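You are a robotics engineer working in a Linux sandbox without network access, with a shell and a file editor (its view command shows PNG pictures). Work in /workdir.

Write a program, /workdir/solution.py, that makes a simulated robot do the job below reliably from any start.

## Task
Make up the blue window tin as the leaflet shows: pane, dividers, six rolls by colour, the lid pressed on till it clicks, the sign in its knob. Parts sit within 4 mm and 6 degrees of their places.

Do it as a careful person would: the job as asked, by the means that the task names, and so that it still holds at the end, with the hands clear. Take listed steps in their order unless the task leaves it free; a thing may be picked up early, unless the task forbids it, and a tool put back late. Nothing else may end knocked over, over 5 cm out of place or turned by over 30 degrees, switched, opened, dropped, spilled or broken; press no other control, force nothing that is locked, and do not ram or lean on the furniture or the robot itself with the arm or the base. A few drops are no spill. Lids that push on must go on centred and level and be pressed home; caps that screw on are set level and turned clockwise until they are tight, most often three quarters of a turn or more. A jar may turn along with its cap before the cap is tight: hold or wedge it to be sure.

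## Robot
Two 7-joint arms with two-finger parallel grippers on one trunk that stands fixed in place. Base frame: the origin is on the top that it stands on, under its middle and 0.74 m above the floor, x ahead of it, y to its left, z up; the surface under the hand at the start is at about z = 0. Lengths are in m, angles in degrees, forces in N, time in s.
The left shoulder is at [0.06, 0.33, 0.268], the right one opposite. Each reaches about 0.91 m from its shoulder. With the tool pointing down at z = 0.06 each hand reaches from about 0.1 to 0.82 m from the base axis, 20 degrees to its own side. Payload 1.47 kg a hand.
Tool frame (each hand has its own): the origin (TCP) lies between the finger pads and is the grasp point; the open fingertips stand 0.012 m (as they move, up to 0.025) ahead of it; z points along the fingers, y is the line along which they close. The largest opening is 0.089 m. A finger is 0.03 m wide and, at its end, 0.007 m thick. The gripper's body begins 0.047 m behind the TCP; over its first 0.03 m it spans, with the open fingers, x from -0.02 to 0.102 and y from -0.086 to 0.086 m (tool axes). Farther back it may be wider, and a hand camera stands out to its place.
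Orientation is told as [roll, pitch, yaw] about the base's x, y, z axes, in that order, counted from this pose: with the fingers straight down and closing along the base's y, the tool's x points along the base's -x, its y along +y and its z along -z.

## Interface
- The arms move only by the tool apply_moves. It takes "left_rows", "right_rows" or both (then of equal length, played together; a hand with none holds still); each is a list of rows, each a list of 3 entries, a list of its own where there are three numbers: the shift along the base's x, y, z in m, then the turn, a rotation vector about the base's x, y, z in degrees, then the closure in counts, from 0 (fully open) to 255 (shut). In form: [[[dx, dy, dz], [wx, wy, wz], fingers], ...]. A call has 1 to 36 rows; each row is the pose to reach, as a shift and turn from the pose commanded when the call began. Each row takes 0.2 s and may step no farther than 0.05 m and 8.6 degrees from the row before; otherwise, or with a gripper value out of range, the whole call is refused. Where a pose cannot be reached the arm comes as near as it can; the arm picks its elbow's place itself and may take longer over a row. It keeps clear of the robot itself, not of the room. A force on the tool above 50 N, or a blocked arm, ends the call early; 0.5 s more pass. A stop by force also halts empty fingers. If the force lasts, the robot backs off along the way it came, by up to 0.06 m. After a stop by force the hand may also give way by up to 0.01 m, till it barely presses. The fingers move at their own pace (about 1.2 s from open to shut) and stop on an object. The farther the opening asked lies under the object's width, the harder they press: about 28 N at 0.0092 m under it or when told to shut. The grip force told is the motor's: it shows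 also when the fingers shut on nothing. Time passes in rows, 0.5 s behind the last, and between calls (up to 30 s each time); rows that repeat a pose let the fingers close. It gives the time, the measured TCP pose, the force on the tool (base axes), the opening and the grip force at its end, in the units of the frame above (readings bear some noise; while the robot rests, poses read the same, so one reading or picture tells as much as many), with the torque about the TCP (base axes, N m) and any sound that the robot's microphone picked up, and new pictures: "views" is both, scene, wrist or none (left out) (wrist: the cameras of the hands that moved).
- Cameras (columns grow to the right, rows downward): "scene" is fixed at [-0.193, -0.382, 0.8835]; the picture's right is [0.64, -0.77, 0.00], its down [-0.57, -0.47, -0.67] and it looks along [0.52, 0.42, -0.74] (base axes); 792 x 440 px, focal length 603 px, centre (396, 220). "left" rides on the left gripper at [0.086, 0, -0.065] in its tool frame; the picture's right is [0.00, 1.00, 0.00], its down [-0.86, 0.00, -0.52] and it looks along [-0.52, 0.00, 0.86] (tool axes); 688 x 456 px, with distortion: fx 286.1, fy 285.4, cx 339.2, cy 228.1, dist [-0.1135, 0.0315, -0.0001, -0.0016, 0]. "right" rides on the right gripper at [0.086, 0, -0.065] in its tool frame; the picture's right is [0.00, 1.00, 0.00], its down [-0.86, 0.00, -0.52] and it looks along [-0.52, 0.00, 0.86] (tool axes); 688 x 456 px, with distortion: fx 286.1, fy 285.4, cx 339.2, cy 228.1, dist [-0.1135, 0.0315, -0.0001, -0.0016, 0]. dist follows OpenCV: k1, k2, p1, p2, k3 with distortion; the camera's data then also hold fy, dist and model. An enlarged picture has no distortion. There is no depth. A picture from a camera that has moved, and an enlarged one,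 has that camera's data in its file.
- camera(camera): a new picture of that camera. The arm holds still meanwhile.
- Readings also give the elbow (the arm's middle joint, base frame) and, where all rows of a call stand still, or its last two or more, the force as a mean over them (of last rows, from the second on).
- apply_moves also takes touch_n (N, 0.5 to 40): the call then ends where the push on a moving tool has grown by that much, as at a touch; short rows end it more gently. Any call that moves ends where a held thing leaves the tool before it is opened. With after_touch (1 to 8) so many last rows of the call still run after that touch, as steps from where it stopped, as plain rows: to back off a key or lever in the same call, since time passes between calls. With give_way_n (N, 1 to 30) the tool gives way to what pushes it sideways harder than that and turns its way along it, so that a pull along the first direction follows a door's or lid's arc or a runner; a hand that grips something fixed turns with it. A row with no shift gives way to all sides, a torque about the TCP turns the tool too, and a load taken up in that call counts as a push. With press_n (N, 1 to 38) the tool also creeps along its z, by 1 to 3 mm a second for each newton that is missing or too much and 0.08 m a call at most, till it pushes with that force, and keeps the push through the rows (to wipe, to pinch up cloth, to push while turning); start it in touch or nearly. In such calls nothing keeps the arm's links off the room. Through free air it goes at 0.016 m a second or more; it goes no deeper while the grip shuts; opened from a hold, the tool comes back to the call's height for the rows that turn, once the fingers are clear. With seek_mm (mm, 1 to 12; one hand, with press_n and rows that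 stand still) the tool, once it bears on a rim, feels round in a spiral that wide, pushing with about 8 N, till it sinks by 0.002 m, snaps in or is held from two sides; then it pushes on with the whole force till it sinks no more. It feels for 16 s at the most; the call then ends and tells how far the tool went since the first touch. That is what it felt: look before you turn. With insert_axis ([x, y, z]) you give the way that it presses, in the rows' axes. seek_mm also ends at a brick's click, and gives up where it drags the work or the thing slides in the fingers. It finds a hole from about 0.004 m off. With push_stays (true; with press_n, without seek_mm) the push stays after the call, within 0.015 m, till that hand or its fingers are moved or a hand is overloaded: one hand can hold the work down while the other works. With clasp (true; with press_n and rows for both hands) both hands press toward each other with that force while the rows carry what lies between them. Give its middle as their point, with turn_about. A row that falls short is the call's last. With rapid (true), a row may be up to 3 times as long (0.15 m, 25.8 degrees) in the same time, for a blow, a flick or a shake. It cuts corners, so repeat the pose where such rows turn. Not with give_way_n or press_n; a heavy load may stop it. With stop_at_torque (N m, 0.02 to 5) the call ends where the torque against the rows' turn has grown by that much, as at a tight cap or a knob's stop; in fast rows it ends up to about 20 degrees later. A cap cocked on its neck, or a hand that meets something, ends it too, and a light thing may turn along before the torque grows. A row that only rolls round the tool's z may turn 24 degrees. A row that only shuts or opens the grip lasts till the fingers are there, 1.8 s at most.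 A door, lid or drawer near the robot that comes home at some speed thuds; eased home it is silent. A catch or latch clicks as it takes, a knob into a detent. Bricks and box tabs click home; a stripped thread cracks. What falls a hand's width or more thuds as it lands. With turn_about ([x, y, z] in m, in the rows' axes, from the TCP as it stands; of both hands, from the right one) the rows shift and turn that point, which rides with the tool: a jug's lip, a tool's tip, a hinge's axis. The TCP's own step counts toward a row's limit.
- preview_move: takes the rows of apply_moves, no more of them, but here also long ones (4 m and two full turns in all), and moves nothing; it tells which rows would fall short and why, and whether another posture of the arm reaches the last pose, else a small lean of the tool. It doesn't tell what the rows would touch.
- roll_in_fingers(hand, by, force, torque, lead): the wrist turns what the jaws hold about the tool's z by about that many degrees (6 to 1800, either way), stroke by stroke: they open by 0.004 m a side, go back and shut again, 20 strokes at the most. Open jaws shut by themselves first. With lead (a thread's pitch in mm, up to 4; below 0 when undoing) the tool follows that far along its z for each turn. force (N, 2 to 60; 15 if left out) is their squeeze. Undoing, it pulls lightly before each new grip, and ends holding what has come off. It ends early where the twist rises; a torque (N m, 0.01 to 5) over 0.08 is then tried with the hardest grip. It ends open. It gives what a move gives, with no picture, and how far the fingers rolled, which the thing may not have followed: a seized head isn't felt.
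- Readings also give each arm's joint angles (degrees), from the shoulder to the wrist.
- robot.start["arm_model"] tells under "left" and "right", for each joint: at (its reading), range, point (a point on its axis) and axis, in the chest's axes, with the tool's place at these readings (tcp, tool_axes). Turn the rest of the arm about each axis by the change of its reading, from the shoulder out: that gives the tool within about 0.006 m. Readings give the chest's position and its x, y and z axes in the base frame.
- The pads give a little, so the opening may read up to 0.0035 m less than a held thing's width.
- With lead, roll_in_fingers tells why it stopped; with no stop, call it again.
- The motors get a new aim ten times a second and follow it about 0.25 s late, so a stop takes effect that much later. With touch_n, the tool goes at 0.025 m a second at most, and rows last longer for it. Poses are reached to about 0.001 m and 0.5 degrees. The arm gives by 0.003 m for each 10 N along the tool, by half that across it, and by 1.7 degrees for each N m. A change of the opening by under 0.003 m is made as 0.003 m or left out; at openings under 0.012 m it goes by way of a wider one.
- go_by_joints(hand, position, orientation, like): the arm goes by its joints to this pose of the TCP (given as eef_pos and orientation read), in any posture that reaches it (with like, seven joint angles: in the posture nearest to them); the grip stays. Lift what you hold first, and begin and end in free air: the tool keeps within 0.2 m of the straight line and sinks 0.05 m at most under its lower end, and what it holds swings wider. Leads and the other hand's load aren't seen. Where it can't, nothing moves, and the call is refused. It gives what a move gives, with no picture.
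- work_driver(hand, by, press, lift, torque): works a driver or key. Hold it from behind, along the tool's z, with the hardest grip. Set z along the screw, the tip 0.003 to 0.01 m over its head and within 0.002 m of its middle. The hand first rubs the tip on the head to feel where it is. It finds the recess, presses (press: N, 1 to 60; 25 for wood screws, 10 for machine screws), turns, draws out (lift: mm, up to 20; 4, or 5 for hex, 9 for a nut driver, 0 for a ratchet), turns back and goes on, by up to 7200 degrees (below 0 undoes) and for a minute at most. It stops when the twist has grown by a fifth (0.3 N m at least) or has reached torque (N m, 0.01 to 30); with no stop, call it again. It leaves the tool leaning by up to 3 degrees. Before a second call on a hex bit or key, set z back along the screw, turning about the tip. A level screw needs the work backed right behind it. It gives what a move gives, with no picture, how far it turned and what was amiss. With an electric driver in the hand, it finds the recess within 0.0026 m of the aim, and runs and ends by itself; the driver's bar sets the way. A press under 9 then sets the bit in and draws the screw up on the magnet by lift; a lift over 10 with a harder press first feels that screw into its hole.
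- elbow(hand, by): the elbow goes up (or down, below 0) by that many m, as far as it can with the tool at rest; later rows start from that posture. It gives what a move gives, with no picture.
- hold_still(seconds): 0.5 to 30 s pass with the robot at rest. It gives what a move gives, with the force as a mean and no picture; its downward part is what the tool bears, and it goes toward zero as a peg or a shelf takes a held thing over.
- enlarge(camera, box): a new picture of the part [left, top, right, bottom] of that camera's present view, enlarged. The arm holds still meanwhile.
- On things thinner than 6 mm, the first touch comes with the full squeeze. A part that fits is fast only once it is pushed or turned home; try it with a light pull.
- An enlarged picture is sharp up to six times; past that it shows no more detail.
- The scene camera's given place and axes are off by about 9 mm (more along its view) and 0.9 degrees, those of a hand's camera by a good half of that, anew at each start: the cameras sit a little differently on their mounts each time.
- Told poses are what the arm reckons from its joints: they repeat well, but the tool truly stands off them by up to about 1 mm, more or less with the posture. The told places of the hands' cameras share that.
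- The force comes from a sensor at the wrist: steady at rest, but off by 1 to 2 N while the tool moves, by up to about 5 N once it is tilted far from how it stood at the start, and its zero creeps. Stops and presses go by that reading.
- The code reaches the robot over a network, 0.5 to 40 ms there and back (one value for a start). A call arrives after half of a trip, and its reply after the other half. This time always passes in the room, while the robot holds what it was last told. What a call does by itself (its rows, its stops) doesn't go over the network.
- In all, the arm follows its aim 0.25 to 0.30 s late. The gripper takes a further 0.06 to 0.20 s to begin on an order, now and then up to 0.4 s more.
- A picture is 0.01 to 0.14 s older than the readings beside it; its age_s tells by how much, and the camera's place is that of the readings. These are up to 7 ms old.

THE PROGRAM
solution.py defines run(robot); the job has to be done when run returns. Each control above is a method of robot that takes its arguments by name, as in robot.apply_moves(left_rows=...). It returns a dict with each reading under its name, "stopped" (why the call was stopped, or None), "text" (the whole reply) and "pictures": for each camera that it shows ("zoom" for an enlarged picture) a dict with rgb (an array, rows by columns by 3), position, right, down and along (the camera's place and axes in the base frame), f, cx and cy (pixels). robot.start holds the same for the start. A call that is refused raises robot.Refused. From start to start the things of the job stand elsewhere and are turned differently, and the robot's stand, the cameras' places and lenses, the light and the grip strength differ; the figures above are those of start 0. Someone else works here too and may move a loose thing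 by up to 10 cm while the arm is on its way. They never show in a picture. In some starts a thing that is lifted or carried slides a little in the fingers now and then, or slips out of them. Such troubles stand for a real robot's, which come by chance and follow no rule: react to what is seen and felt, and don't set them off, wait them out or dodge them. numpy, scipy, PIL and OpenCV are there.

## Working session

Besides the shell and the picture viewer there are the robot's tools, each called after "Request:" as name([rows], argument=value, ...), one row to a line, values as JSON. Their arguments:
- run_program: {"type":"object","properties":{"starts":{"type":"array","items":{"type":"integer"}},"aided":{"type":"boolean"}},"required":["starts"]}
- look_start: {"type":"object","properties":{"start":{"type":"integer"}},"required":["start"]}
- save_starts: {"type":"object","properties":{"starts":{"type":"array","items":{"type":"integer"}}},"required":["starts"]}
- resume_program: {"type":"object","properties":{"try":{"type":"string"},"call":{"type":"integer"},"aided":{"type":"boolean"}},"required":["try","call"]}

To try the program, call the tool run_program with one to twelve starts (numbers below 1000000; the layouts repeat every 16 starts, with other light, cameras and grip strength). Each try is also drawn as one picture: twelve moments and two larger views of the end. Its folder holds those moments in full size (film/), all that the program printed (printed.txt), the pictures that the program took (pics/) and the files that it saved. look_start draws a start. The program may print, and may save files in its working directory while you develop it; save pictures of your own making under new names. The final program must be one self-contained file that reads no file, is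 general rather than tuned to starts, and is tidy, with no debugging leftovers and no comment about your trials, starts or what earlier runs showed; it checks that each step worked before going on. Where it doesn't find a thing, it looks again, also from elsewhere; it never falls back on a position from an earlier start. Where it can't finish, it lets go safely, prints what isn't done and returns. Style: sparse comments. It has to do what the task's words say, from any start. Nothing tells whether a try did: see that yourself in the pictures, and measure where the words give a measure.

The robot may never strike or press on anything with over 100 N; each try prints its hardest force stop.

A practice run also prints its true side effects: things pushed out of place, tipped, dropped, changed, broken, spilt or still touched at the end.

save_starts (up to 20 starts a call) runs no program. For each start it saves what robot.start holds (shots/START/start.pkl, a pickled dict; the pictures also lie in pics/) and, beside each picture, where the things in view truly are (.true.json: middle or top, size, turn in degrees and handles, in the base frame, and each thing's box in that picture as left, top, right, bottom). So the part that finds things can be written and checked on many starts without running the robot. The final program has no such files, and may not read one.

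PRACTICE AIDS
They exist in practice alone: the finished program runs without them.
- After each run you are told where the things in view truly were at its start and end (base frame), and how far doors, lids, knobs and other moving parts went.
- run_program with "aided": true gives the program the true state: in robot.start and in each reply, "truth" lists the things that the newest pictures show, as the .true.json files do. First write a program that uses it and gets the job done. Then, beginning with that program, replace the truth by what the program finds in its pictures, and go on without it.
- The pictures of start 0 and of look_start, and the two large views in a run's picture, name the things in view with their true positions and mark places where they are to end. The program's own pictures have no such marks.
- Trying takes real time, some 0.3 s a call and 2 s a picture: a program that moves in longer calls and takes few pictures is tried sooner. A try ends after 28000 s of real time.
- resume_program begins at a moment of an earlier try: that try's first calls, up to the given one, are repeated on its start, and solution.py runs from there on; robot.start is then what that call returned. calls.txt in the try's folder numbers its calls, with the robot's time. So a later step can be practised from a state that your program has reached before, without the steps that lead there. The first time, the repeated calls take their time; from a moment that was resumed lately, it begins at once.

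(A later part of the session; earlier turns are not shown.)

View /workdir/v/scenes0.png

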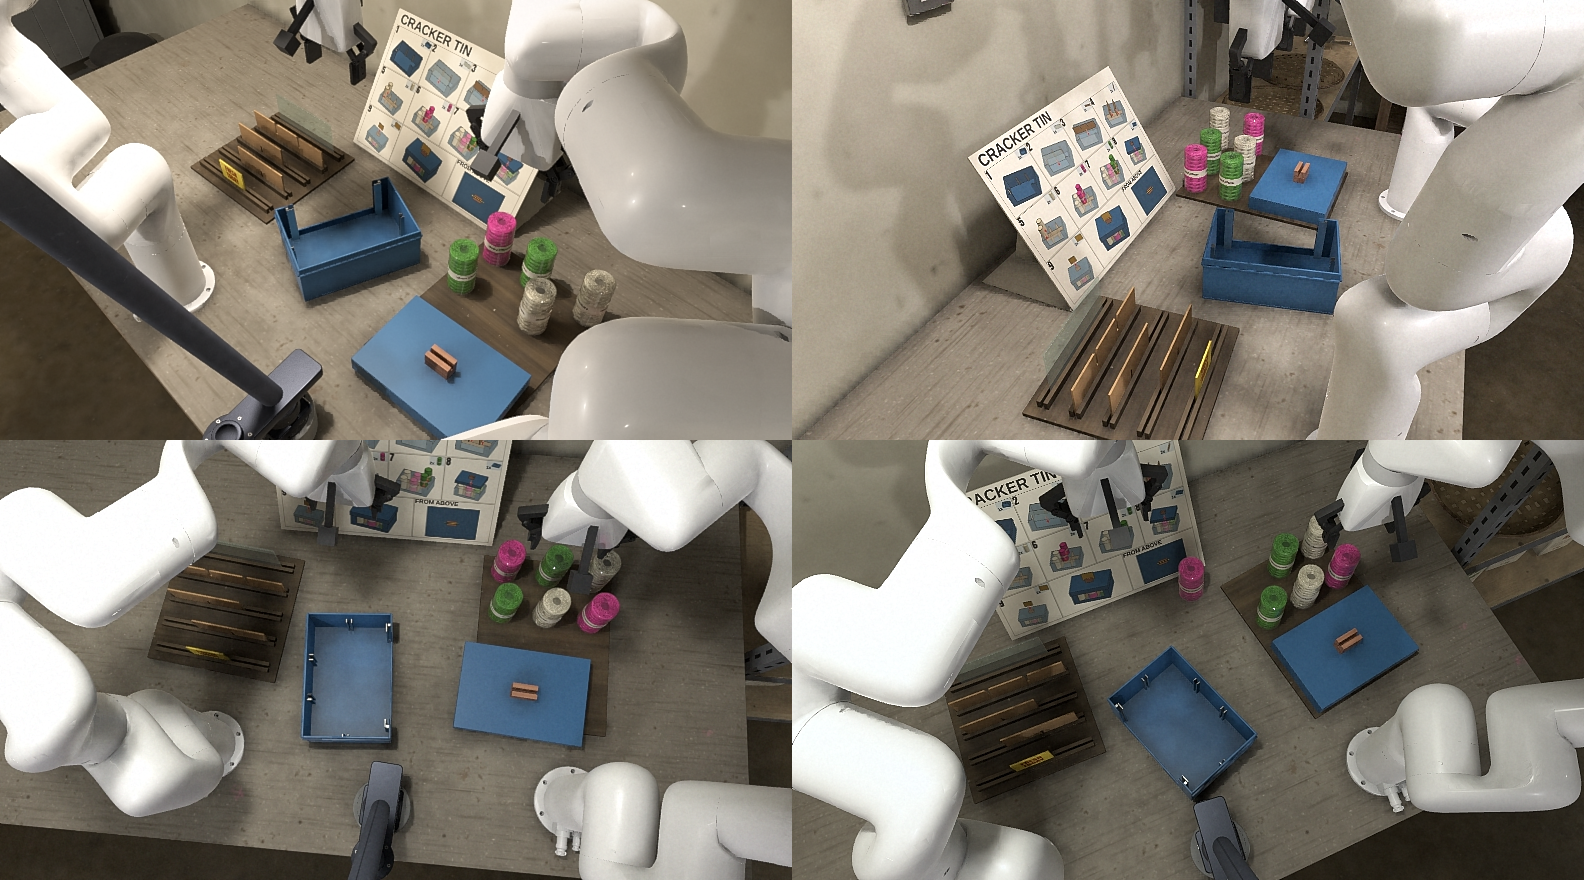

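View /workdir/v/scenes1.png

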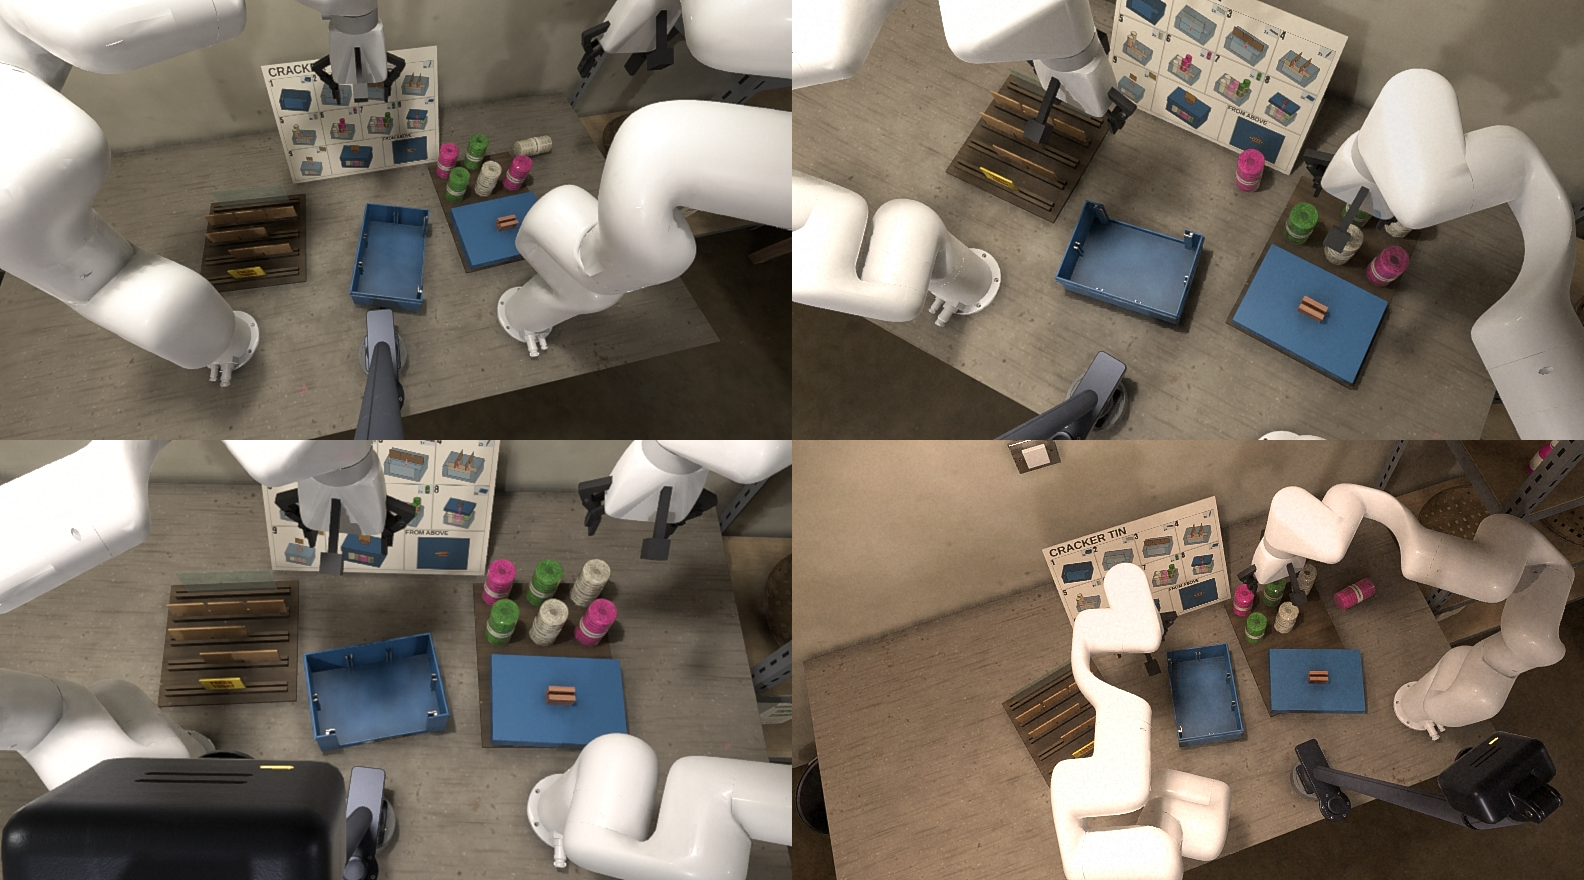

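View /workdir/v/scenes2.png

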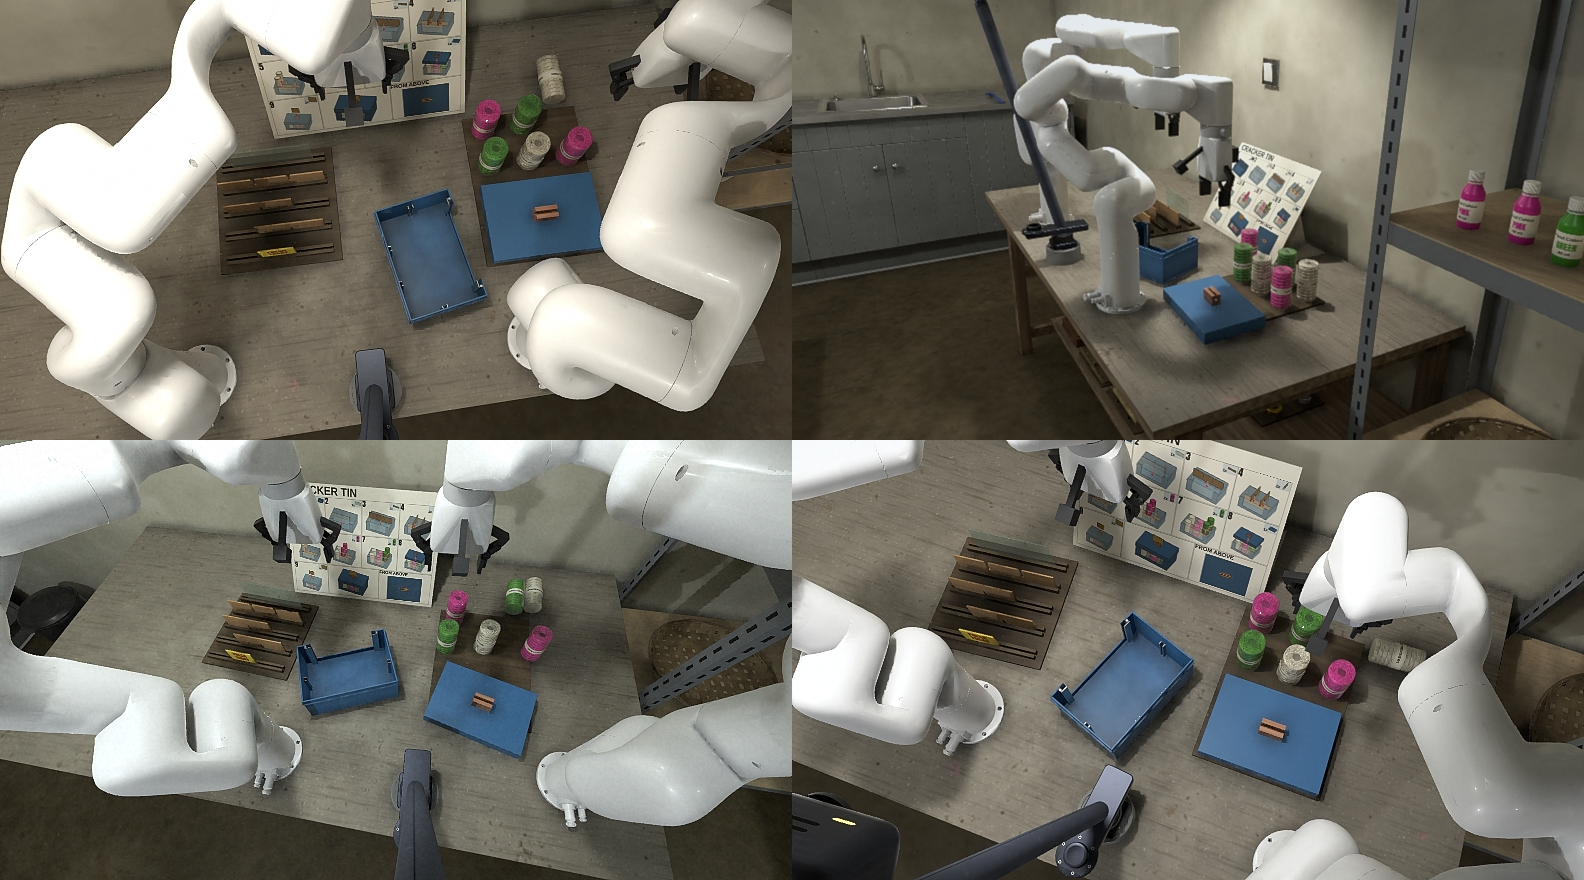

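View /workdir/v/scenes3.png

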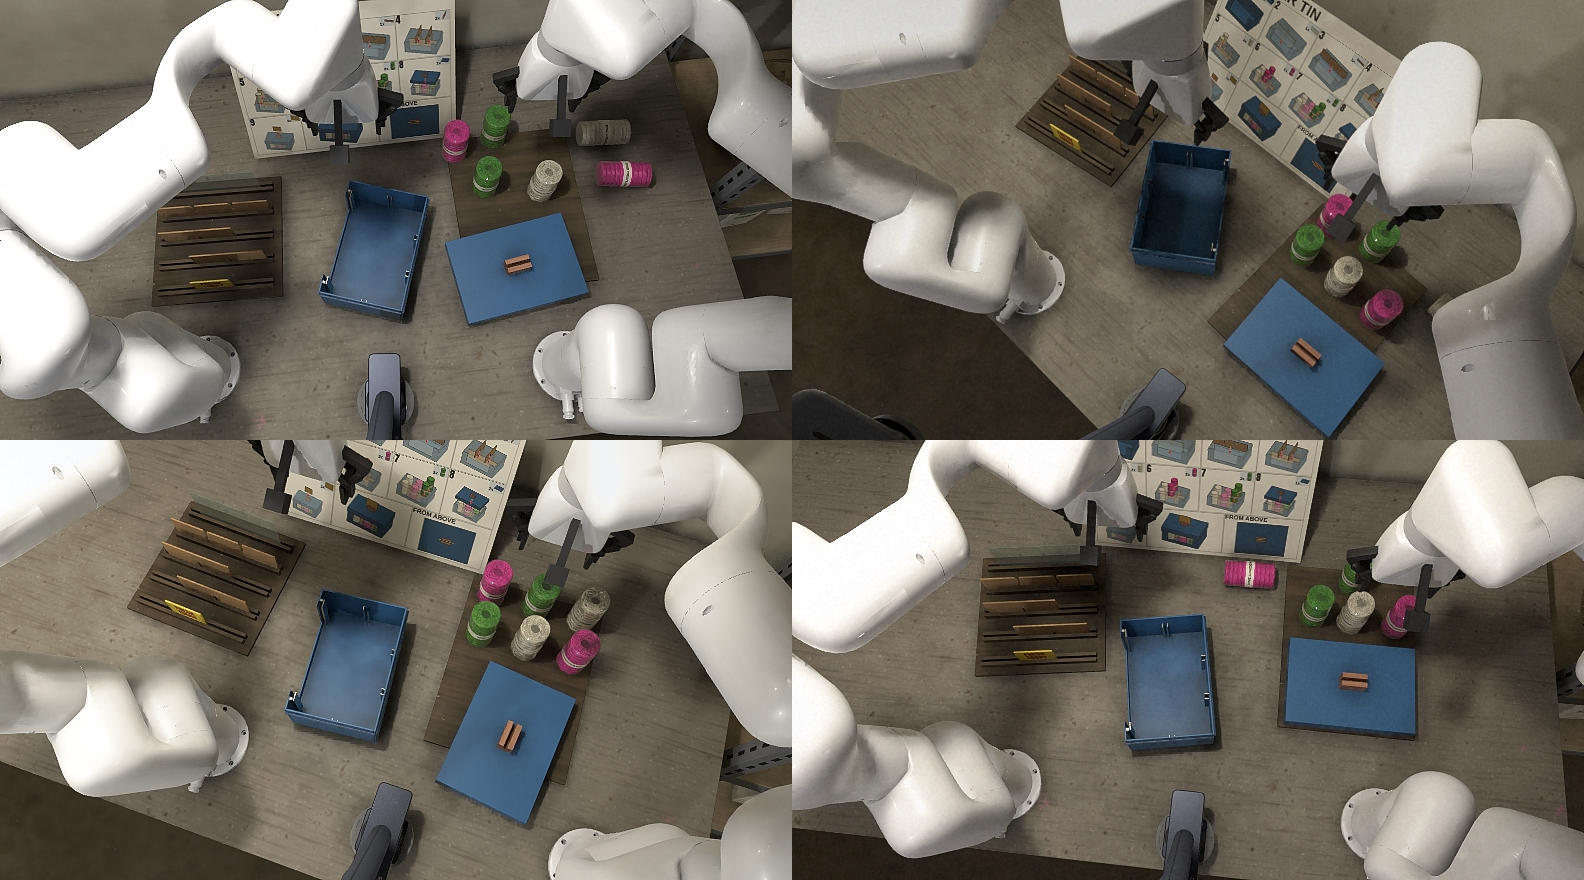

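Request:
look_start(start=1)

```text
clock: 0.0
left_eef_pos: [0.3188, 0.0282, 0.3692]
left_orientation: [0.1, -0.1, 0.0]
left_wrist_force: [0.0, 0.0, 0.0]
left_torque: [0.0, 0.0, 0.0]
left_width: 0.0889
left_gripper_force: 0.1
left_joint angles: [43.5, -15.2, 5.0, 109.4, 1.2, 85.7, -131.8]
left_elbow: [0.0381, 0.345, 0.565]
right_eef_pos: [0.3484, -0.3036, 0.3357]
right_orientation: [0.1, 0.0, 0.2]
right_wrist_force: [0.0, 0.0, 0.0]
right_torque: [0.0, 0.0, 0.0]
right_width: 0.0889
right_gripper_force: 0.2
right_joint angles: [59.6, -49.0, -33.9, 130.2, -24.9, 93.1, -145.8]
right_elbow: [-0.012, -0.5109, 0.4932]
chest position: [0.0001, 0.0001, 0.2679]
chest axes: [[1.0, 0.0001, 0.0], [-0.0001, 1.0, 0.0], [0.0, 0.0, 1.0]]
pictures: runs/002_start1/pics/000_scene.png, runs/002_start1/pics/000_right.png, runs/002_start1/pics/000_left.png
```

```bash
cd /workdir; cat > solution.py <<'EOF'
import numpy as np, pickle
from PIL import Image
def run(robot):
    print([m for m in dir(robot) if not m.startswith('_')])
    print(robot.start.get('truth'))
    for name,box in dict(a=[170,60,390,310],b=[170,120,290,230],c=[260,70,380,180],d=[220,200,340,310],e=[290,140,400,250],f=[400,200,560,320],g=[220,280,460,440],h=[380,100,560,230]).items():
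        r=robot.enlarge(camera='scene',box=box)
        p=r['pictures']['zoom']
        print(name,p['rgb'].shape,{k:v for k,v in p.items() if k!='rgb'}, r['clock'] if 'clock' in r else None)
    print(r['text'])
    r=robot.camera(camera='left')
    print(r['text'], r.keys())
    print({k:v for k,v in r['pictures']['left'].items() if k!='rgb'})
EOF
```

```text
(no output)
```

Request:
run_program(starts=[1], aided=true)

```text
start 1: the program ran to its end; ended at 0 s after 9 calls; force stops 0; side effects: none; picture: runs/003_start1/film.png
truly, at the start (base frame, m): blue window tin middle [0.264, 0.015, 0.045], turned 14.0 degrees; window pane middle [0.479, 0.307, 0.05], turned -84.0 degrees; long divider middle [0.429, 0.302, 0.036], turned -84.0 degrees; short divider middle [0.333, 0.261, 0.036], turned -84.0 degrees; short divider middle [0.376, 0.326, 0.036], turned -84.0 degrees; yellow sign middle [0.28, 0.286, 0.036], turned -84.0 degrees; white cracker roll middle [0.422, -0.288, 0.057], turned -80.0 degrees; white cracker roll middle [0.528, -0.405, 0.057], turned -15.0 degrees; pink cracker roll middle [0.441, -0.407, 0.057], turned 144.0 degrees; pink cracker roll middle [0.504, -0.203, 0.057], turned -120.0 degrees; green cracker roll middle [0.422, -0.203, 0.057], turned -120.0 degrees; green cracker roll middle [0.504, -0.288, 0.057], turned -80.0 degrees; blue tin lid middle [0.29, -0.288, 0.038], turned -90.0 degrees; roll board middle [0.37, -0.288, 0.004], turned -90.0 degrees; cracker tin leaflet middle [0.637, 0.026, 0.133], turned -89.0 degrees
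truly, at the end (base frame, m): blue window tin middle [0.264, 0.015, 0.045], turned 14.0 degrees; window pane middle [0.479, 0.307, 0.05], turned -84.0 degrees; long divider middle [0.429, 0.302, 0.036], turned -84.0 degrees; short divider middle [0.333, 0.261, 0.036], turned -84.0 degrees; short divider middle [0.376, 0.326, 0.036], turned -84.0 degrees; yellow sign middle [0.28, 0.286, 0.036], turned -84.0 degrees; white cracker roll middle [0.422, -0.288, 0.057], turned -80.0 degrees; white cracker roll middle [0.528, -0.405, 0.057], turned -15.0 degrees; pink cracker roll middle [0.441, -0.407, 0.057], turned 144.0 degrees; pink cracker roll middle [0.504, -0.203, 0.057], turned -120.0 degrees; green cracker roll middle [0.422, -0.203, 0.057], turned -120.0 degrees; green cracker roll middle [0.504, -0.288, 0.057], turned -80.0 degrees; blue tin lid middle [0.29, -0.288, 0.038], turned -90.0 degrees; roll board middle [0.37, -0.288, 0.004], turned -90.0 degrees; cracker tin leaflet middle [0.637, 0.026, 0.133], turned -89.0 degrees
]}]
a (440, 792, 3) {'position': array([0.0905, 0.7817, 0.6747]), 'right': array([-0.9207, -0.3904,  0.    ]), 'down': array([-0.2243,  0.5291, -0.8184]), 'along': array([ 0.3195, -0.7535, -0.5746]), 'f': 989.8, 'cx': 600.2, 'cy': 281.6, 'age_s': 0.043} None
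b (440, 792, 3) {'position': array([0.0905, 0.7817, 0.6747]), 'right': array([-0.9207, -0.3904,  0.    ]), 'down': array([-0.2243,  0.5291, -0.8184]), 'along': array([ 0.3195, -0.7535, -0.5746]), 'f': 2249.6, 'cx': 1060.0, 'cy': 400.0, 'age_s': 0.02} None
c (440, 792, 3) {'position': array([0.0905, 0.7817, 0.6747]), 'right': array([-0.9207, -0.3904,  0.    ]), 'down': array([-0.2243,  0.5291, -0.8184]), 'along': array([ 0.3195, -0.7535, -0.5746]), 'f': 2249.6, 'cx': 700.0, 'cy': 600.0, 'age_s': 0.04} None
d (440, 792, 3) {'position': array([0.0905, 0.7817, 0.6747]), 'right': array([-0.9207, -0.3904,  0.    ]), 'down': array([-0.2243,  0.5291, -0.8184]), 'along': array([ 0.3195, -0.7535, -0.5746]), 'f': 2249.6, 'cx': 860.0, 'cy': 80.0, 'age_s': 0.05} None
e (440, 792, 3) {'position': array([0.0905, 0.7817, 0.6747]), 'right': array([-0.9207, -0.3904,  0.    ]), 'down': array([-0.2243,  0.5291, -0.8184]), 'along': array([ 0.3195, -0.7535, -0.5746]), 'f': 2249.6, 'cx': 600.0, 'cy': 320.0, 'age_s': 0.036} None
f (440, 792, 3) {'position': array([0.0905, 0.7817, 0.6747]), 'right': array([-0.9207, -0.3904,  0.    ]), 'down': array([-0.2243,  0.5291, -0.8184]), 'along': array([ 0.3195, -0.7535, -0.5746]), 'f': 2062.1, 'cx': 88.0, 'cy': 73.3, 'age_s': 0.033} None
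g (440, 792, 3) {'position': array([0.0905, 0.7817, 0.6747]), 'right': array([-0.9207, -0.3904,  0.    ]), 'down': array([-0.2243,  0.5291, -0.8184]), 'along': array([ 0.3195, -0.7535, -0.5746]), 'f': 1546.6, 'cx': 550.0, 'cy': -165.0, 'age_s': 0.029} None
h (440, 792, 3) {'position': array([0.0905, 0.7817, 0.6747]), 'right': array([-0.9207, -0.3904,  0.    ]), 'down': array([-0.2243,  0.5291, -0.8184]), 'along': array([ 0.3195, -0.7535, -0.5746]), 'f': 1903.5, 'cx': 145.5, 'cy': 406.2, 'age_s': 0.049} None
3.38 times; it has an f, cx and cy of its own
taken dict_keys(['stopped', 'text', 'taken', 'truth', 'pictures'])
{'position': array([0.231 , 0.0269, 0.4342]), 'right': array([0.0013, 1.    , 0.002 ]), 'down': array([ 0.8551, -0.0021,  0.5185]), 'along': array([ 0.5185,  0.0011, -0.8551]), 'f': 286.1, 'cx': 339.2, 'cy': 228.1, 'fy': 285.4, 'dist': array([-1.135e-01,  3.150e-02, -1.000e-04, -1.600e-03,  0.000e+00]), 'model': 'radial', 'age_s': 0.033}
```

```bash
cd /workdir; ls -R runs; head -c 600 runs/003_start1/printed.txt; cat runs/003_start1/calls.txt
```

```text
runs:
002_start1
003_start1

runs/002_start1:
pics

runs/002_start1/pics:
000_left.json
000_left.png
000_right.json
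000_right.png
000_scene.json
000_scene.png

runs/003_start1:
calls.txt
film
film.png
pics
printed.txt
solution.py

runs/003_start1/film:
00_0s.png
01_0s.png
02_0s.png
03_0s.png
04_0s.png
05_0s.png
06_0s.png
07_0s.png
08_0s.png
09_0s.png
10_0s.png
11_0s.png

runs/003_start1/pics:
000_left.json
000_left.png
000_right.json
000_right.png
000_scene.json
000_scene.png
001_zoom.json
001_zoom.png
002_zoom.json
002_zoom.png
003_zoom.json
003_zoom.png
004_zoom.json
004_zoom.png
005_zoom.json
005_zoom.png
006_zoom.json
006_zoom.png
007_zoom.json
007_zoom.png
008_zoom.json
008_zoom.png
009_left.json
009_left.png
['Refused', 'start']
[{'name': 'blue window tin', 'centre': [0.264, 0.015, 0.045], 'size': [0.229, 0.156, 0.09], 'yaw': 14.0, 'tilt': 0, 'foot_top_z': [0.0, 0.09]}, {'name': 'window pane', 'centre': [0.479, 0.307, 0.05], 'size': [0.17, 0.003, 0.084], 'yaw': -84.0, 'tilt': 0, 'foot_top_z': [0.008, 0.092]}, {'name': 'long divider', 'centre': [0.429, 0.302, 0.036], 'size': [0.214, 0.003, 0.056], 'yaw': -84.0, 'tilt': 0, 'foot_top_z': [0.008, 0.064]}, {'name': 'short divider', 'centre': [0.333, 0.261, 0.036], 'size': [0.136, 0.003, 0.056], 'yaw': -84.0, 'tilt': 0, 'foot_top_z': [0.008, 0.064]}, {'1 0.1 s enlarge
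2 0.1 s enlarge
3 0.1 s enlarge
4 0.1 s enlarge
5 0.1 s enlarge
6 0.2 s enlarge
7 0.2 s enlarge
8 0.2 s enlarge
9 0.2 s camera
```

View /workdir/runs/002_start1/pics/000_scene.png

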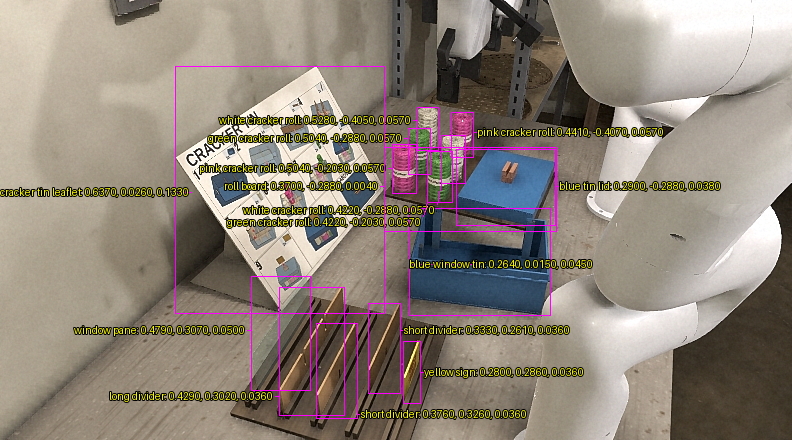

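View /workdir/runs/003_start1/pics/001_zoom.png

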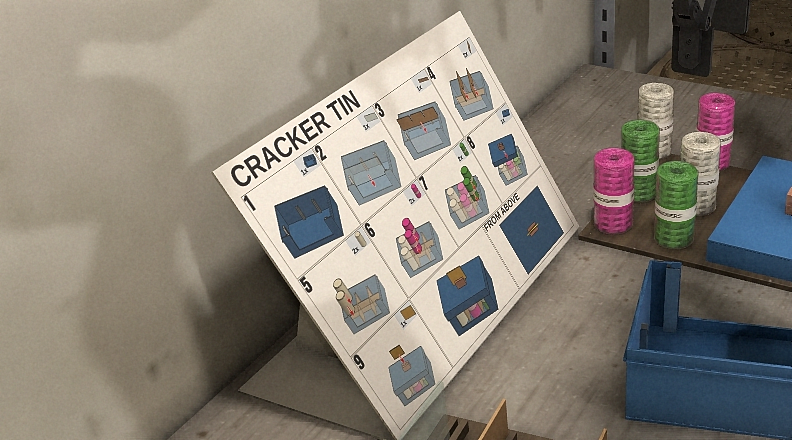

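View /workdir/runs/003_start1/pics/006_zoom.png

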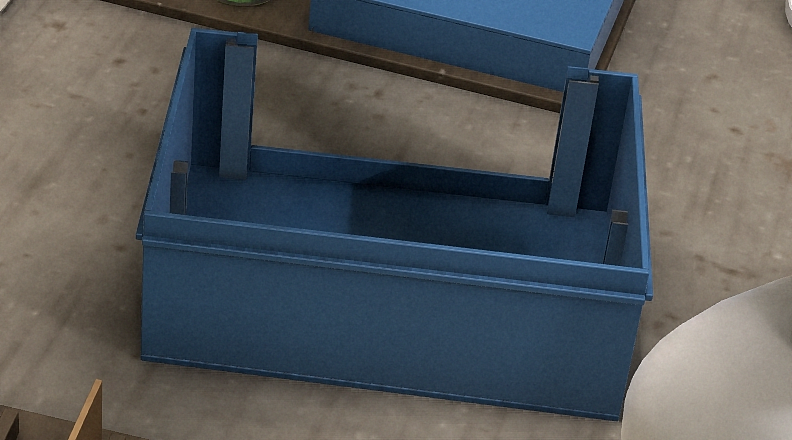

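View /workdir/runs/003_start1/pics/007_zoom.png

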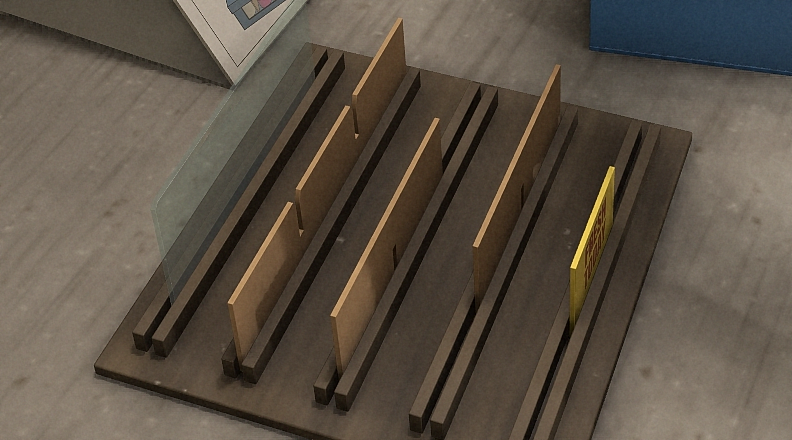

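View /workdir/runs/003_start1/pics/008_zoom.png

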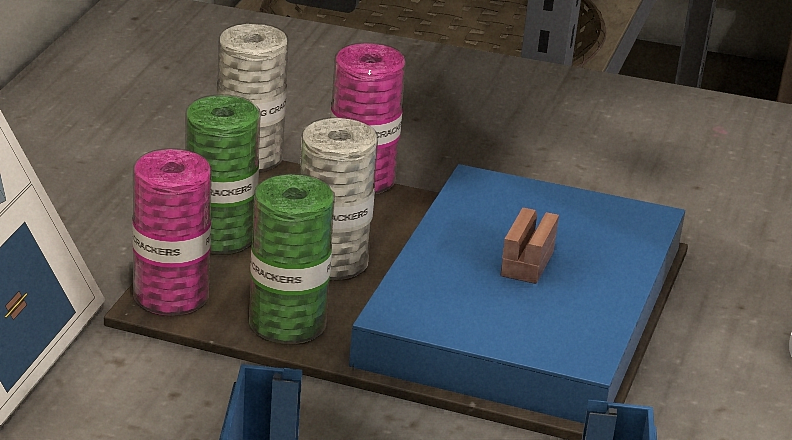

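```bash
cd /workdir; cat > lib0.py <<'EOF'
import numpy as np, pickle, cv2
from scipy.spatial.transform import Rotation as Rot
R0=np.diag([-1.,1,-1])
def ori(r,p,y): return Rot.from_euler('xyz',[r,p,y],degrees=True).as_matrix()@R0
class Arm:
    def __init__(s,robot,side):
        s.robot,s.side,s.g=robot,side,0; s.up(robot.start)
    def up(s,r):
        s.r=r; s.p=np.array(r[s.side+'_eef_pos']); s.R=ori(*r[s.side+'_orientation'])
    def move(s,p,R=None,g=None,step=0.04,**kw):
        R=s.R if R is None else R
        if g is not None: s.g=g
        d=np.array(p)-s.p; w=Rot.from_matrix(R@s.R.T).as_rotvec(degrees=True)
        n=int(max(1,np.ceil(np.linalg.norm(d)/step),np.ceil(np.linalg.norm(w)/8)))
        rows=[[(d*(i+1)/n).tolist(),(w*(i+1)/n).tolist(),s.g] for i in range(n)]
        r=s.robot.apply_moves(**{s.side+'_rows':rows},**kw); s.up(r)
        print(s.side,'->',np.round(p,4),'at',s.p,r[s.side+'_orientation'],r['stopped'])
        return r
def T(robot,name): return [t for t in robot.start['truth'] if t['name']==name]
EOF
cat lib0.py > solution.py; cat >> solution.py <<'EOF'
def run(robot):
    L=Arm(robot,'left')
    r=L.move([0.33,0.026,0.33],ori(0,-20,0))
    print(r['text'])
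    robot.camera(camera='left')
    for x in range(3):
        for y in range(3):
            robot.enlarge(camera='left',box=[170+x*110,110+y*75,290+x*110,190+y*75])
EOF
```

```text
(no output)
```

Request:
run_program(starts=[1], aided=true)

```text
start 1: the program ran to its end; ended at 1 s after 11 calls; force stops 0; side effects: none; picture: runs/004_start1/film.png
truly, at the start (base frame, m): blue window tin middle [0.264, 0.015, 0.045], turned 14.0 degrees; window pane middle [0.479, 0.307, 0.05], turned -84.0 degrees; long divider middle [0.429, 0.302, 0.036], turned -84.0 degrees; short divider middle [0.333, 0.261, 0.036], turned -84.0 degrees; short divider middle [0.376, 0.326, 0.036], turned -84.0 degrees; yellow sign middle [0.28, 0.286, 0.036], turned -84.0 degrees; white cracker roll middle [0.422, -0.288, 0.057], turned -80.0 degrees; white cracker roll middle [0.528, -0.405, 0.057], turned -15.0 degrees; pink cracker roll middle [0.441, -0.407, 0.057], turned 144.0 degrees; pink cracker roll middle [0.504, -0.203, 0.057], turned -120.0 degrees; green cracker roll middle [0.422, -0.203, 0.057], turned -120.0 degrees; green cracker roll middle [0.504, -0.288, 0.057], turned -80.0 degrees; blue tin lid middle [0.29, -0.288, 0.038], turned -90.0 degrees; roll board middle [0.37, -0.288, 0.004], turned -90.0 degrees; cracker tin leaflet middle [0.637, 0.026, 0.133], turned -89.0 degrees
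truly, at the end (base frame, m): blue window tin middle [0.264, 0.015, 0.045], turned 14.0 degrees; window pane middle [0.479, 0.307, 0.05], turned -84.0 degrees; long divider middle [0.429, 0.302, 0.036], turned -84.0 degrees; short divider middle [0.333, 0.261, 0.036], turned -84.0 degrees; short divider middle [0.376, 0.326, 0.036], turned -84.0 degrees; yellow sign middle [0.28, 0.286, 0.036], turned -84.0 degrees; white cracker roll middle [0.422, -0.288, 0.057], turned -80.0 degrees; white cracker roll middle [0.528, -0.405, 0.057], turned -15.0 degrees; pink cracker roll middle [0.441, -0.407, 0.057], turned 144.0 degrees; pink cracker roll middle [0.504, -0.203, 0.057], turned -120.0 degrees; green cracker roll middle [0.422, -0.203, 0.057], turned -120.0 degrees; green cracker roll middle [0.504, -0.288, 0.057], turned -80.0 degrees; blue tin lid middle [0.29, -0.288, 0.038], turned -90.0 degrees; roll board middle [0.37, -0.288, 0.004], turned -90.0 degrees; cracker tin leaflet middle [0.637, 0.026, 0.133], turned -89.0 degrees; slotted board middle [0.38, 0.296, 0.011], turned -84.0 degrees
left -> [0.33  0.026 0.33 ] at [0.3301 0.0261 0.3305] [-0.3, -19.7, 0.2] None
clock: 1.2
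left_eef_pos: [0.3301, 0.0261, 0.3305]
left_orientation: [-0.3, -19.7, 0.2]
left_wrist_force: [-0.3, -0.6, -0.2]
left_torque: [0.08, -0.07, 0.03]
left_width: 0.0889
left_gripper_force: 0.1
left_joint angles: [42.9, -24.4, 11.5, 127.9, -12.2, 64.5, -121.9]
left_elbow: [-0.0019, 0.3732, 0.5557]
right_eef_pos: [0.3484, -0.3036, 0.3357]
right_orientation: [0.1, 0.0, 0.2]
right_wrist_force: [0.0, 0.0, 0.0]
right_torque: [0.01, 0.0, 0.0]
right_width: 0.0889
right_gripper_force: 0.0
right_joint angles: [59.7, -49.0, -33.9, 130.2, -24.9, 93.1, -145.8]
right_elbow: [-0.012, -0.5109, 0.4932]
left joints allow a turn about the tool's z of: [60.0, -340.0]
chest position: [0.0001, 0.0001, 0.2679]
chest axes: [[1.0, 0.0, 0.0], [0.0, 1.0, 0.0], [0.0, 0.0, 1.0]]
```

```bash
cd /workdir; ls runs/004_start1/pics; cat > mont.py <<'EOF'
import sys
from PIL import Image
# usage: mont.py out cols scale rot files...
out,cols,sc,rot=sys.argv[1],int(sys.argv[2]),float(sys.argv[3]),int(sys.argv[4]); fs=sys.argv[5:]
ims=[Image.open(f).convert('RGB').rotate(rot) for f in fs]
w=int(max(i.width for i in ims)*sc);h=int(max(i.height for i in ims)*sc)
W=Image.new('RGB',(w*cols,h*((len(ims)+cols-1)//cols)))
for k,i in enumerate(ims): W.paste(i.resize((int(i.width*sc),int(i.height*sc)),Image.LANCZOS),((k%cols)*w,(k//cols)*h))
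W.save(out)
EOF
cd runs/004_start1/pics; python3 /workdir/mont.py /workdir/v/a.png 3 0.8 180 011_zoom.png 008_zoom.png 005_zoom.png 010_zoom.png 007_zoom.png 004_zoom.png 009_zoom.png 006_zoom.png 003_zoom.png
```

```text
000_left.json
000_left.png
000_right.json
000_right.png
000_scene.json
000_scene.png
002_left.json
002_left.png
003_zoom.json
003_zoom.png
004_zoom.json
004_zoom.png
005_zoom.json
005_zoom.png
006_zoom.json
006_zoom.png
007_zoom.json
007_zoom.png
008_zoom.json
008_zoom.png
009_zoom.json
009_zoom.png
010_zoom.json
010_zoom.png
011_zoom.json
011_zoom.png
```

View /workdir/v/a.png

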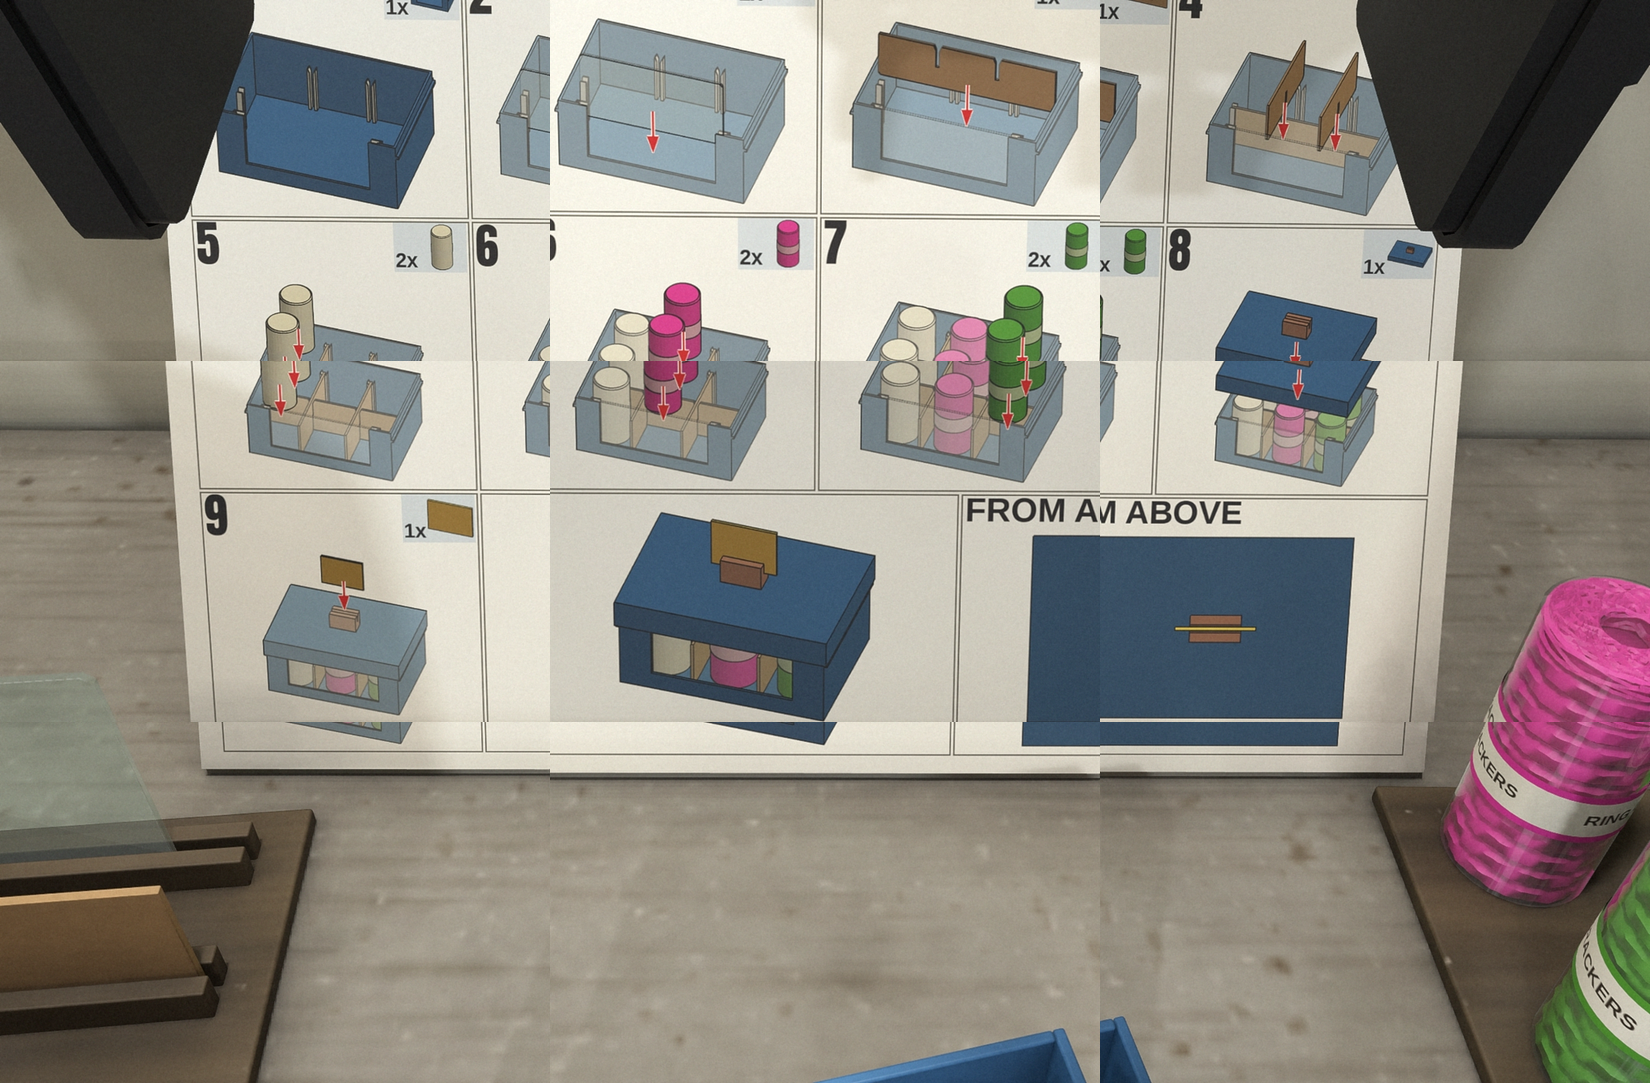

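```bash
cd /workdir; cat >> lib0.py <<'EOF'
LOG=[]
CAM=np.array([0.086,0,-0.065]); AX=np.array([-0.518,0,0.8554])
def aim(a,P,d,R):
    a.move(np.array(P)-R@AX*d-R@CAM,R)
    a.up(a.robot.hold_still(seconds=0.5))
def snap(a,tag=''):
    p=a.robot.camera(camera=a.side)['pictures'][a.side]
    LOG.append(dict(p,tp=a.p.copy(),tR=a.R.copy(),side=a.side,tag=tag)); return p
def proj(p,P):
    v=np.array(P)-p['position']; x,y=v@p['right']/(v@p['along']),v@p['down']/(v@p['along'])
    r2=x*x+y*y; k=1+p['dist'][0]*r2+p['dist'][1]*r2*r2
    return p['cx']+p['f']*x*k,p['cy']+p['f']*y*k
def zoom(a,p,P,z=6,tag=''):
    u,v=proj(p,P); w,h=344/z,228/z
    u=min(max(u,w),688-w); v=min(max(v,h),456-h)
    q=a.robot.enlarge(camera=a.side,box=[int(u-w),int(v-h),int(u+w),int(v+h)])['pictures']['zoom']
    LOG.append(dict(q,tp=a.p.copy(),tR=a.R.copy(),side=a.side,tag=tag,box=[int(u-w),int(v-h),int(u+w),int(v+h)])); return q
def frame(t):
    c=np.array(t['centre']); c[2]=0; Rz=Rot.from_euler('z',t['yaw'],degrees=True).as_matrix()
    return lambda x,y,z: c+Rz@np.array([x,y,z])
EOF
cat lib0.py > solution.py; cat >> solution.py <<'EOF'
def run(robot):
    L=Arm(robot,'left'); Rr=Arm(robot,'right')
    Rr.move([0.3,-0.45,0.35])
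    t=T(robot,'blue window tin')[0]; F=frame(t)
    for yaw,pitch,d in [(14,31,0.3),(14,0,0.3),(104,0,0.3),(194,0,0.3),(104,31,0.3),(14,0,0.3),(-45,0,0.3)]:
        if yaw==194:
            aim(L,F(0,0,0.05),d,ori(0,0,150))
        aim(L,F(0,0,0.05),d,ori(0,pitch,yaw))
        print(L.r['text'].split('\n')[-3])
        p=snap(L,f'{yaw},{pitch}')
        zoom(L,p,F(0,0,0.05),2)
        if yaw in (14,104) :
          for P in [(0.085,-0.07,0.08),(-0.085,-0.07,0.08),(0.105,0,0.06),(-0.105,0,0.06),(0.036,0.07,0.06),(-0.036,0.07,0.06)]:
            zoom(L,p,F(*P),6,str(P))
    pickle.dump(LOG,open('log.pkl','wb'))
EOF
```

```text
(no output)
```

Request:
run_program(starts=[1], aided=true)

```text
start 1: the program ran to its end; ended at 29 s after 61 calls; force stops 0; side effects: none; picture: runs/005_start1/film.png
truly, at the start (base frame, m): blue window tin middle [0.264, 0.015, 0.045], turned 14.0 degrees; window pane middle [0.479, 0.307, 0.05], turned -84.0 degrees; long divider middle [0.429, 0.302, 0.036], turned -84.0 degrees; short divider middle [0.333, 0.261, 0.036], turned -84.0 degrees; short divider middle [0.376, 0.326, 0.036], turned -84.0 degrees; yellow sign middle [0.28, 0.286, 0.036], turned -84.0 degrees; white cracker roll middle [0.422, -0.288, 0.057], turned -80.0 degrees; white cracker roll middle [0.528, -0.405, 0.057], turned -15.0 degrees; pink cracker roll middle [0.441, -0.407, 0.057], turned 144.0 degrees; pink cracker roll middle [0.504, -0.203, 0.057], turned -120.0 degrees; green cracker roll middle [0.422, -0.203, 0.057], turned -120.0 degrees; green cracker roll middle [0.504, -0.288, 0.057], turned -80.0 degrees; blue tin lid middle [0.29, -0.288, 0.038], turned -90.0 degrees; roll board middle [0.37, -0.288, 0.004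], turned -90.0 degrees; cracker tin leaflet middle [0.637, 0.026, 0.133], turned -89.0 degrees
truly, at the end (base frame, m): blue window tin middle [0.264, 0.015, 0.045], turned 14.0 degrees; window pane middle [0.479, 0.307, 0.05], turned -84.0 degrees; long divider middle [0.429, 0.302, 0.036], turned -84.0 degrees; short divider middle [0.333, 0.261, 0.036], turned -84.0 degrees; short divider middle [0.376, 0.326, 0.036], turned -84.0 degrees; yellow sign middle [0.28, 0.286, 0.036], turned -84.0 degrees; white cracker roll middle [0.422, -0.288, 0.057], turned -80.0 degrees; white cracker roll middle [0.528, -0.405, 0.057], turned -15.0 degrees; pink cracker roll middle [0.441, -0.407, 0.057], turned 144.0 degrees; pink cracker roll middle [0.504, -0.203, 0.057], turned -120.0 degrees; green cracker roll middle [0.422, -0.203, 0.057], turned -120.0 degrees; green cracker roll middle [0.504, -0.288, 0.057], turned -80.0 degrees; blue tin lid middle [0.29, -0.288, 0.038], turned -90.0 degrees; slotted board middle [0.38, 0.296, 0.011], turned -84.0 degrees; roll board middle [0.37, -0.288, 0.004], turned -90.0 degrees; cracker tin leaflet middle [0.637, 0.026, 0.133], turned -89.0 degrees
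right -> [ 0.3  -0.45  0.35] at [ 0.3001 -0.4502  0.3499] [0.1, 0.0, 0.2] None
left -> [0.302  0.0245 0.25  ] at [0.3014 0.0247 0.2498] [0.0, 31.1, 13.9] None
right_elbow: [-0.078, -0.5351, 0.435]
left -> [ 0.1967 -0.0018  0.2416] at [ 0.1972 -0.0022  0.2416] [-0.2, 0.0, 14.1] None
right_elbow: [-0.078, -0.5351, 0.435]
left -> [ 0.2808 -0.0523  0.2416] at [ 0.2806 -0.0519  0.2412] [0.1, -0.3, 104.0] None
right_elbow: [-0.078, -0.5351, 0.435]
left -> [ 0.3241 -0.0197  0.2416] at [ 0.3244 -0.0196  0.2416] [0.1, 0.2, 150.1] None
left -> [0.3313 0.0318 0.2416] at [0.331  0.0317 0.241 ] [-0.1, 0.0, -166.0] None
right_elbow: [-0.078, -0.5351, 0.435]
left -> [0.2545 0.053  0.25  ] at [0.2545 0.0532 0.2498] [-0.3, 31.1, 103.9] None
right_elbow: [-0.078, -0.5351, 0.435]
left -> [ 0.1967 -0.0018  0.2416] at [ 0.1972 -0.0018  0.2425] [0.0, -0.1, 14.0] None
right_elbow: [-0.078, -0.5351, 0.435]
left -> [0.2149 0.0641 0.2416] at [0.2148 0.0644 0.2411] [-0.2, 0.0, -45.2] None
right_elbow: [-0.078, -0.5351, 0.435]
```

```bash
cd /workdir; ls runs/005_start1; ls runs/005_start1/pics/*.png | xargs -n1 basename | tr '\n' ' '; cd runs/005_start1/pics;  python3 /workdir/mont.py /workdir/v/a.png 2 1 0 $(ls *.png | sed -n 4,11p)
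```

```text
calls.txt
film
film.png
log.pkl
pics
printed.txt
solution.py
000_left.png 000_right.png 000_scene.png 004_left.png 005_zoom.png 006_zoom.png 007_zoom.png 008_zoom.png 009_zoom.png 010_zoom.png 011_zoom.png 015_left.png 016_zoom.png 017_zoom.png 018_zoom.png 019_zoom.png 020_zoom.png 021_zoom.png 022_zoom.png 026_left.png 027_zoom.png 028_zoom.png 029_zoom.png 030_zoom.png 031_zoom.png 032_zoom.png 033_zoom.png 039_left.png 040_zoom.png 043_left.png 044_zoom.png 045_zoom.png 046_zoom.png 047_zoom.png 048_zoom.png 049_zoom.png 050_zoom.png 054_left.png 055_zoom.png 056_zoom.png 057_zoom.png 058_zoom.png 059_zoom.png 060_zoom.png 061_zoom.png 064_left.png 065_zoom.png 
```

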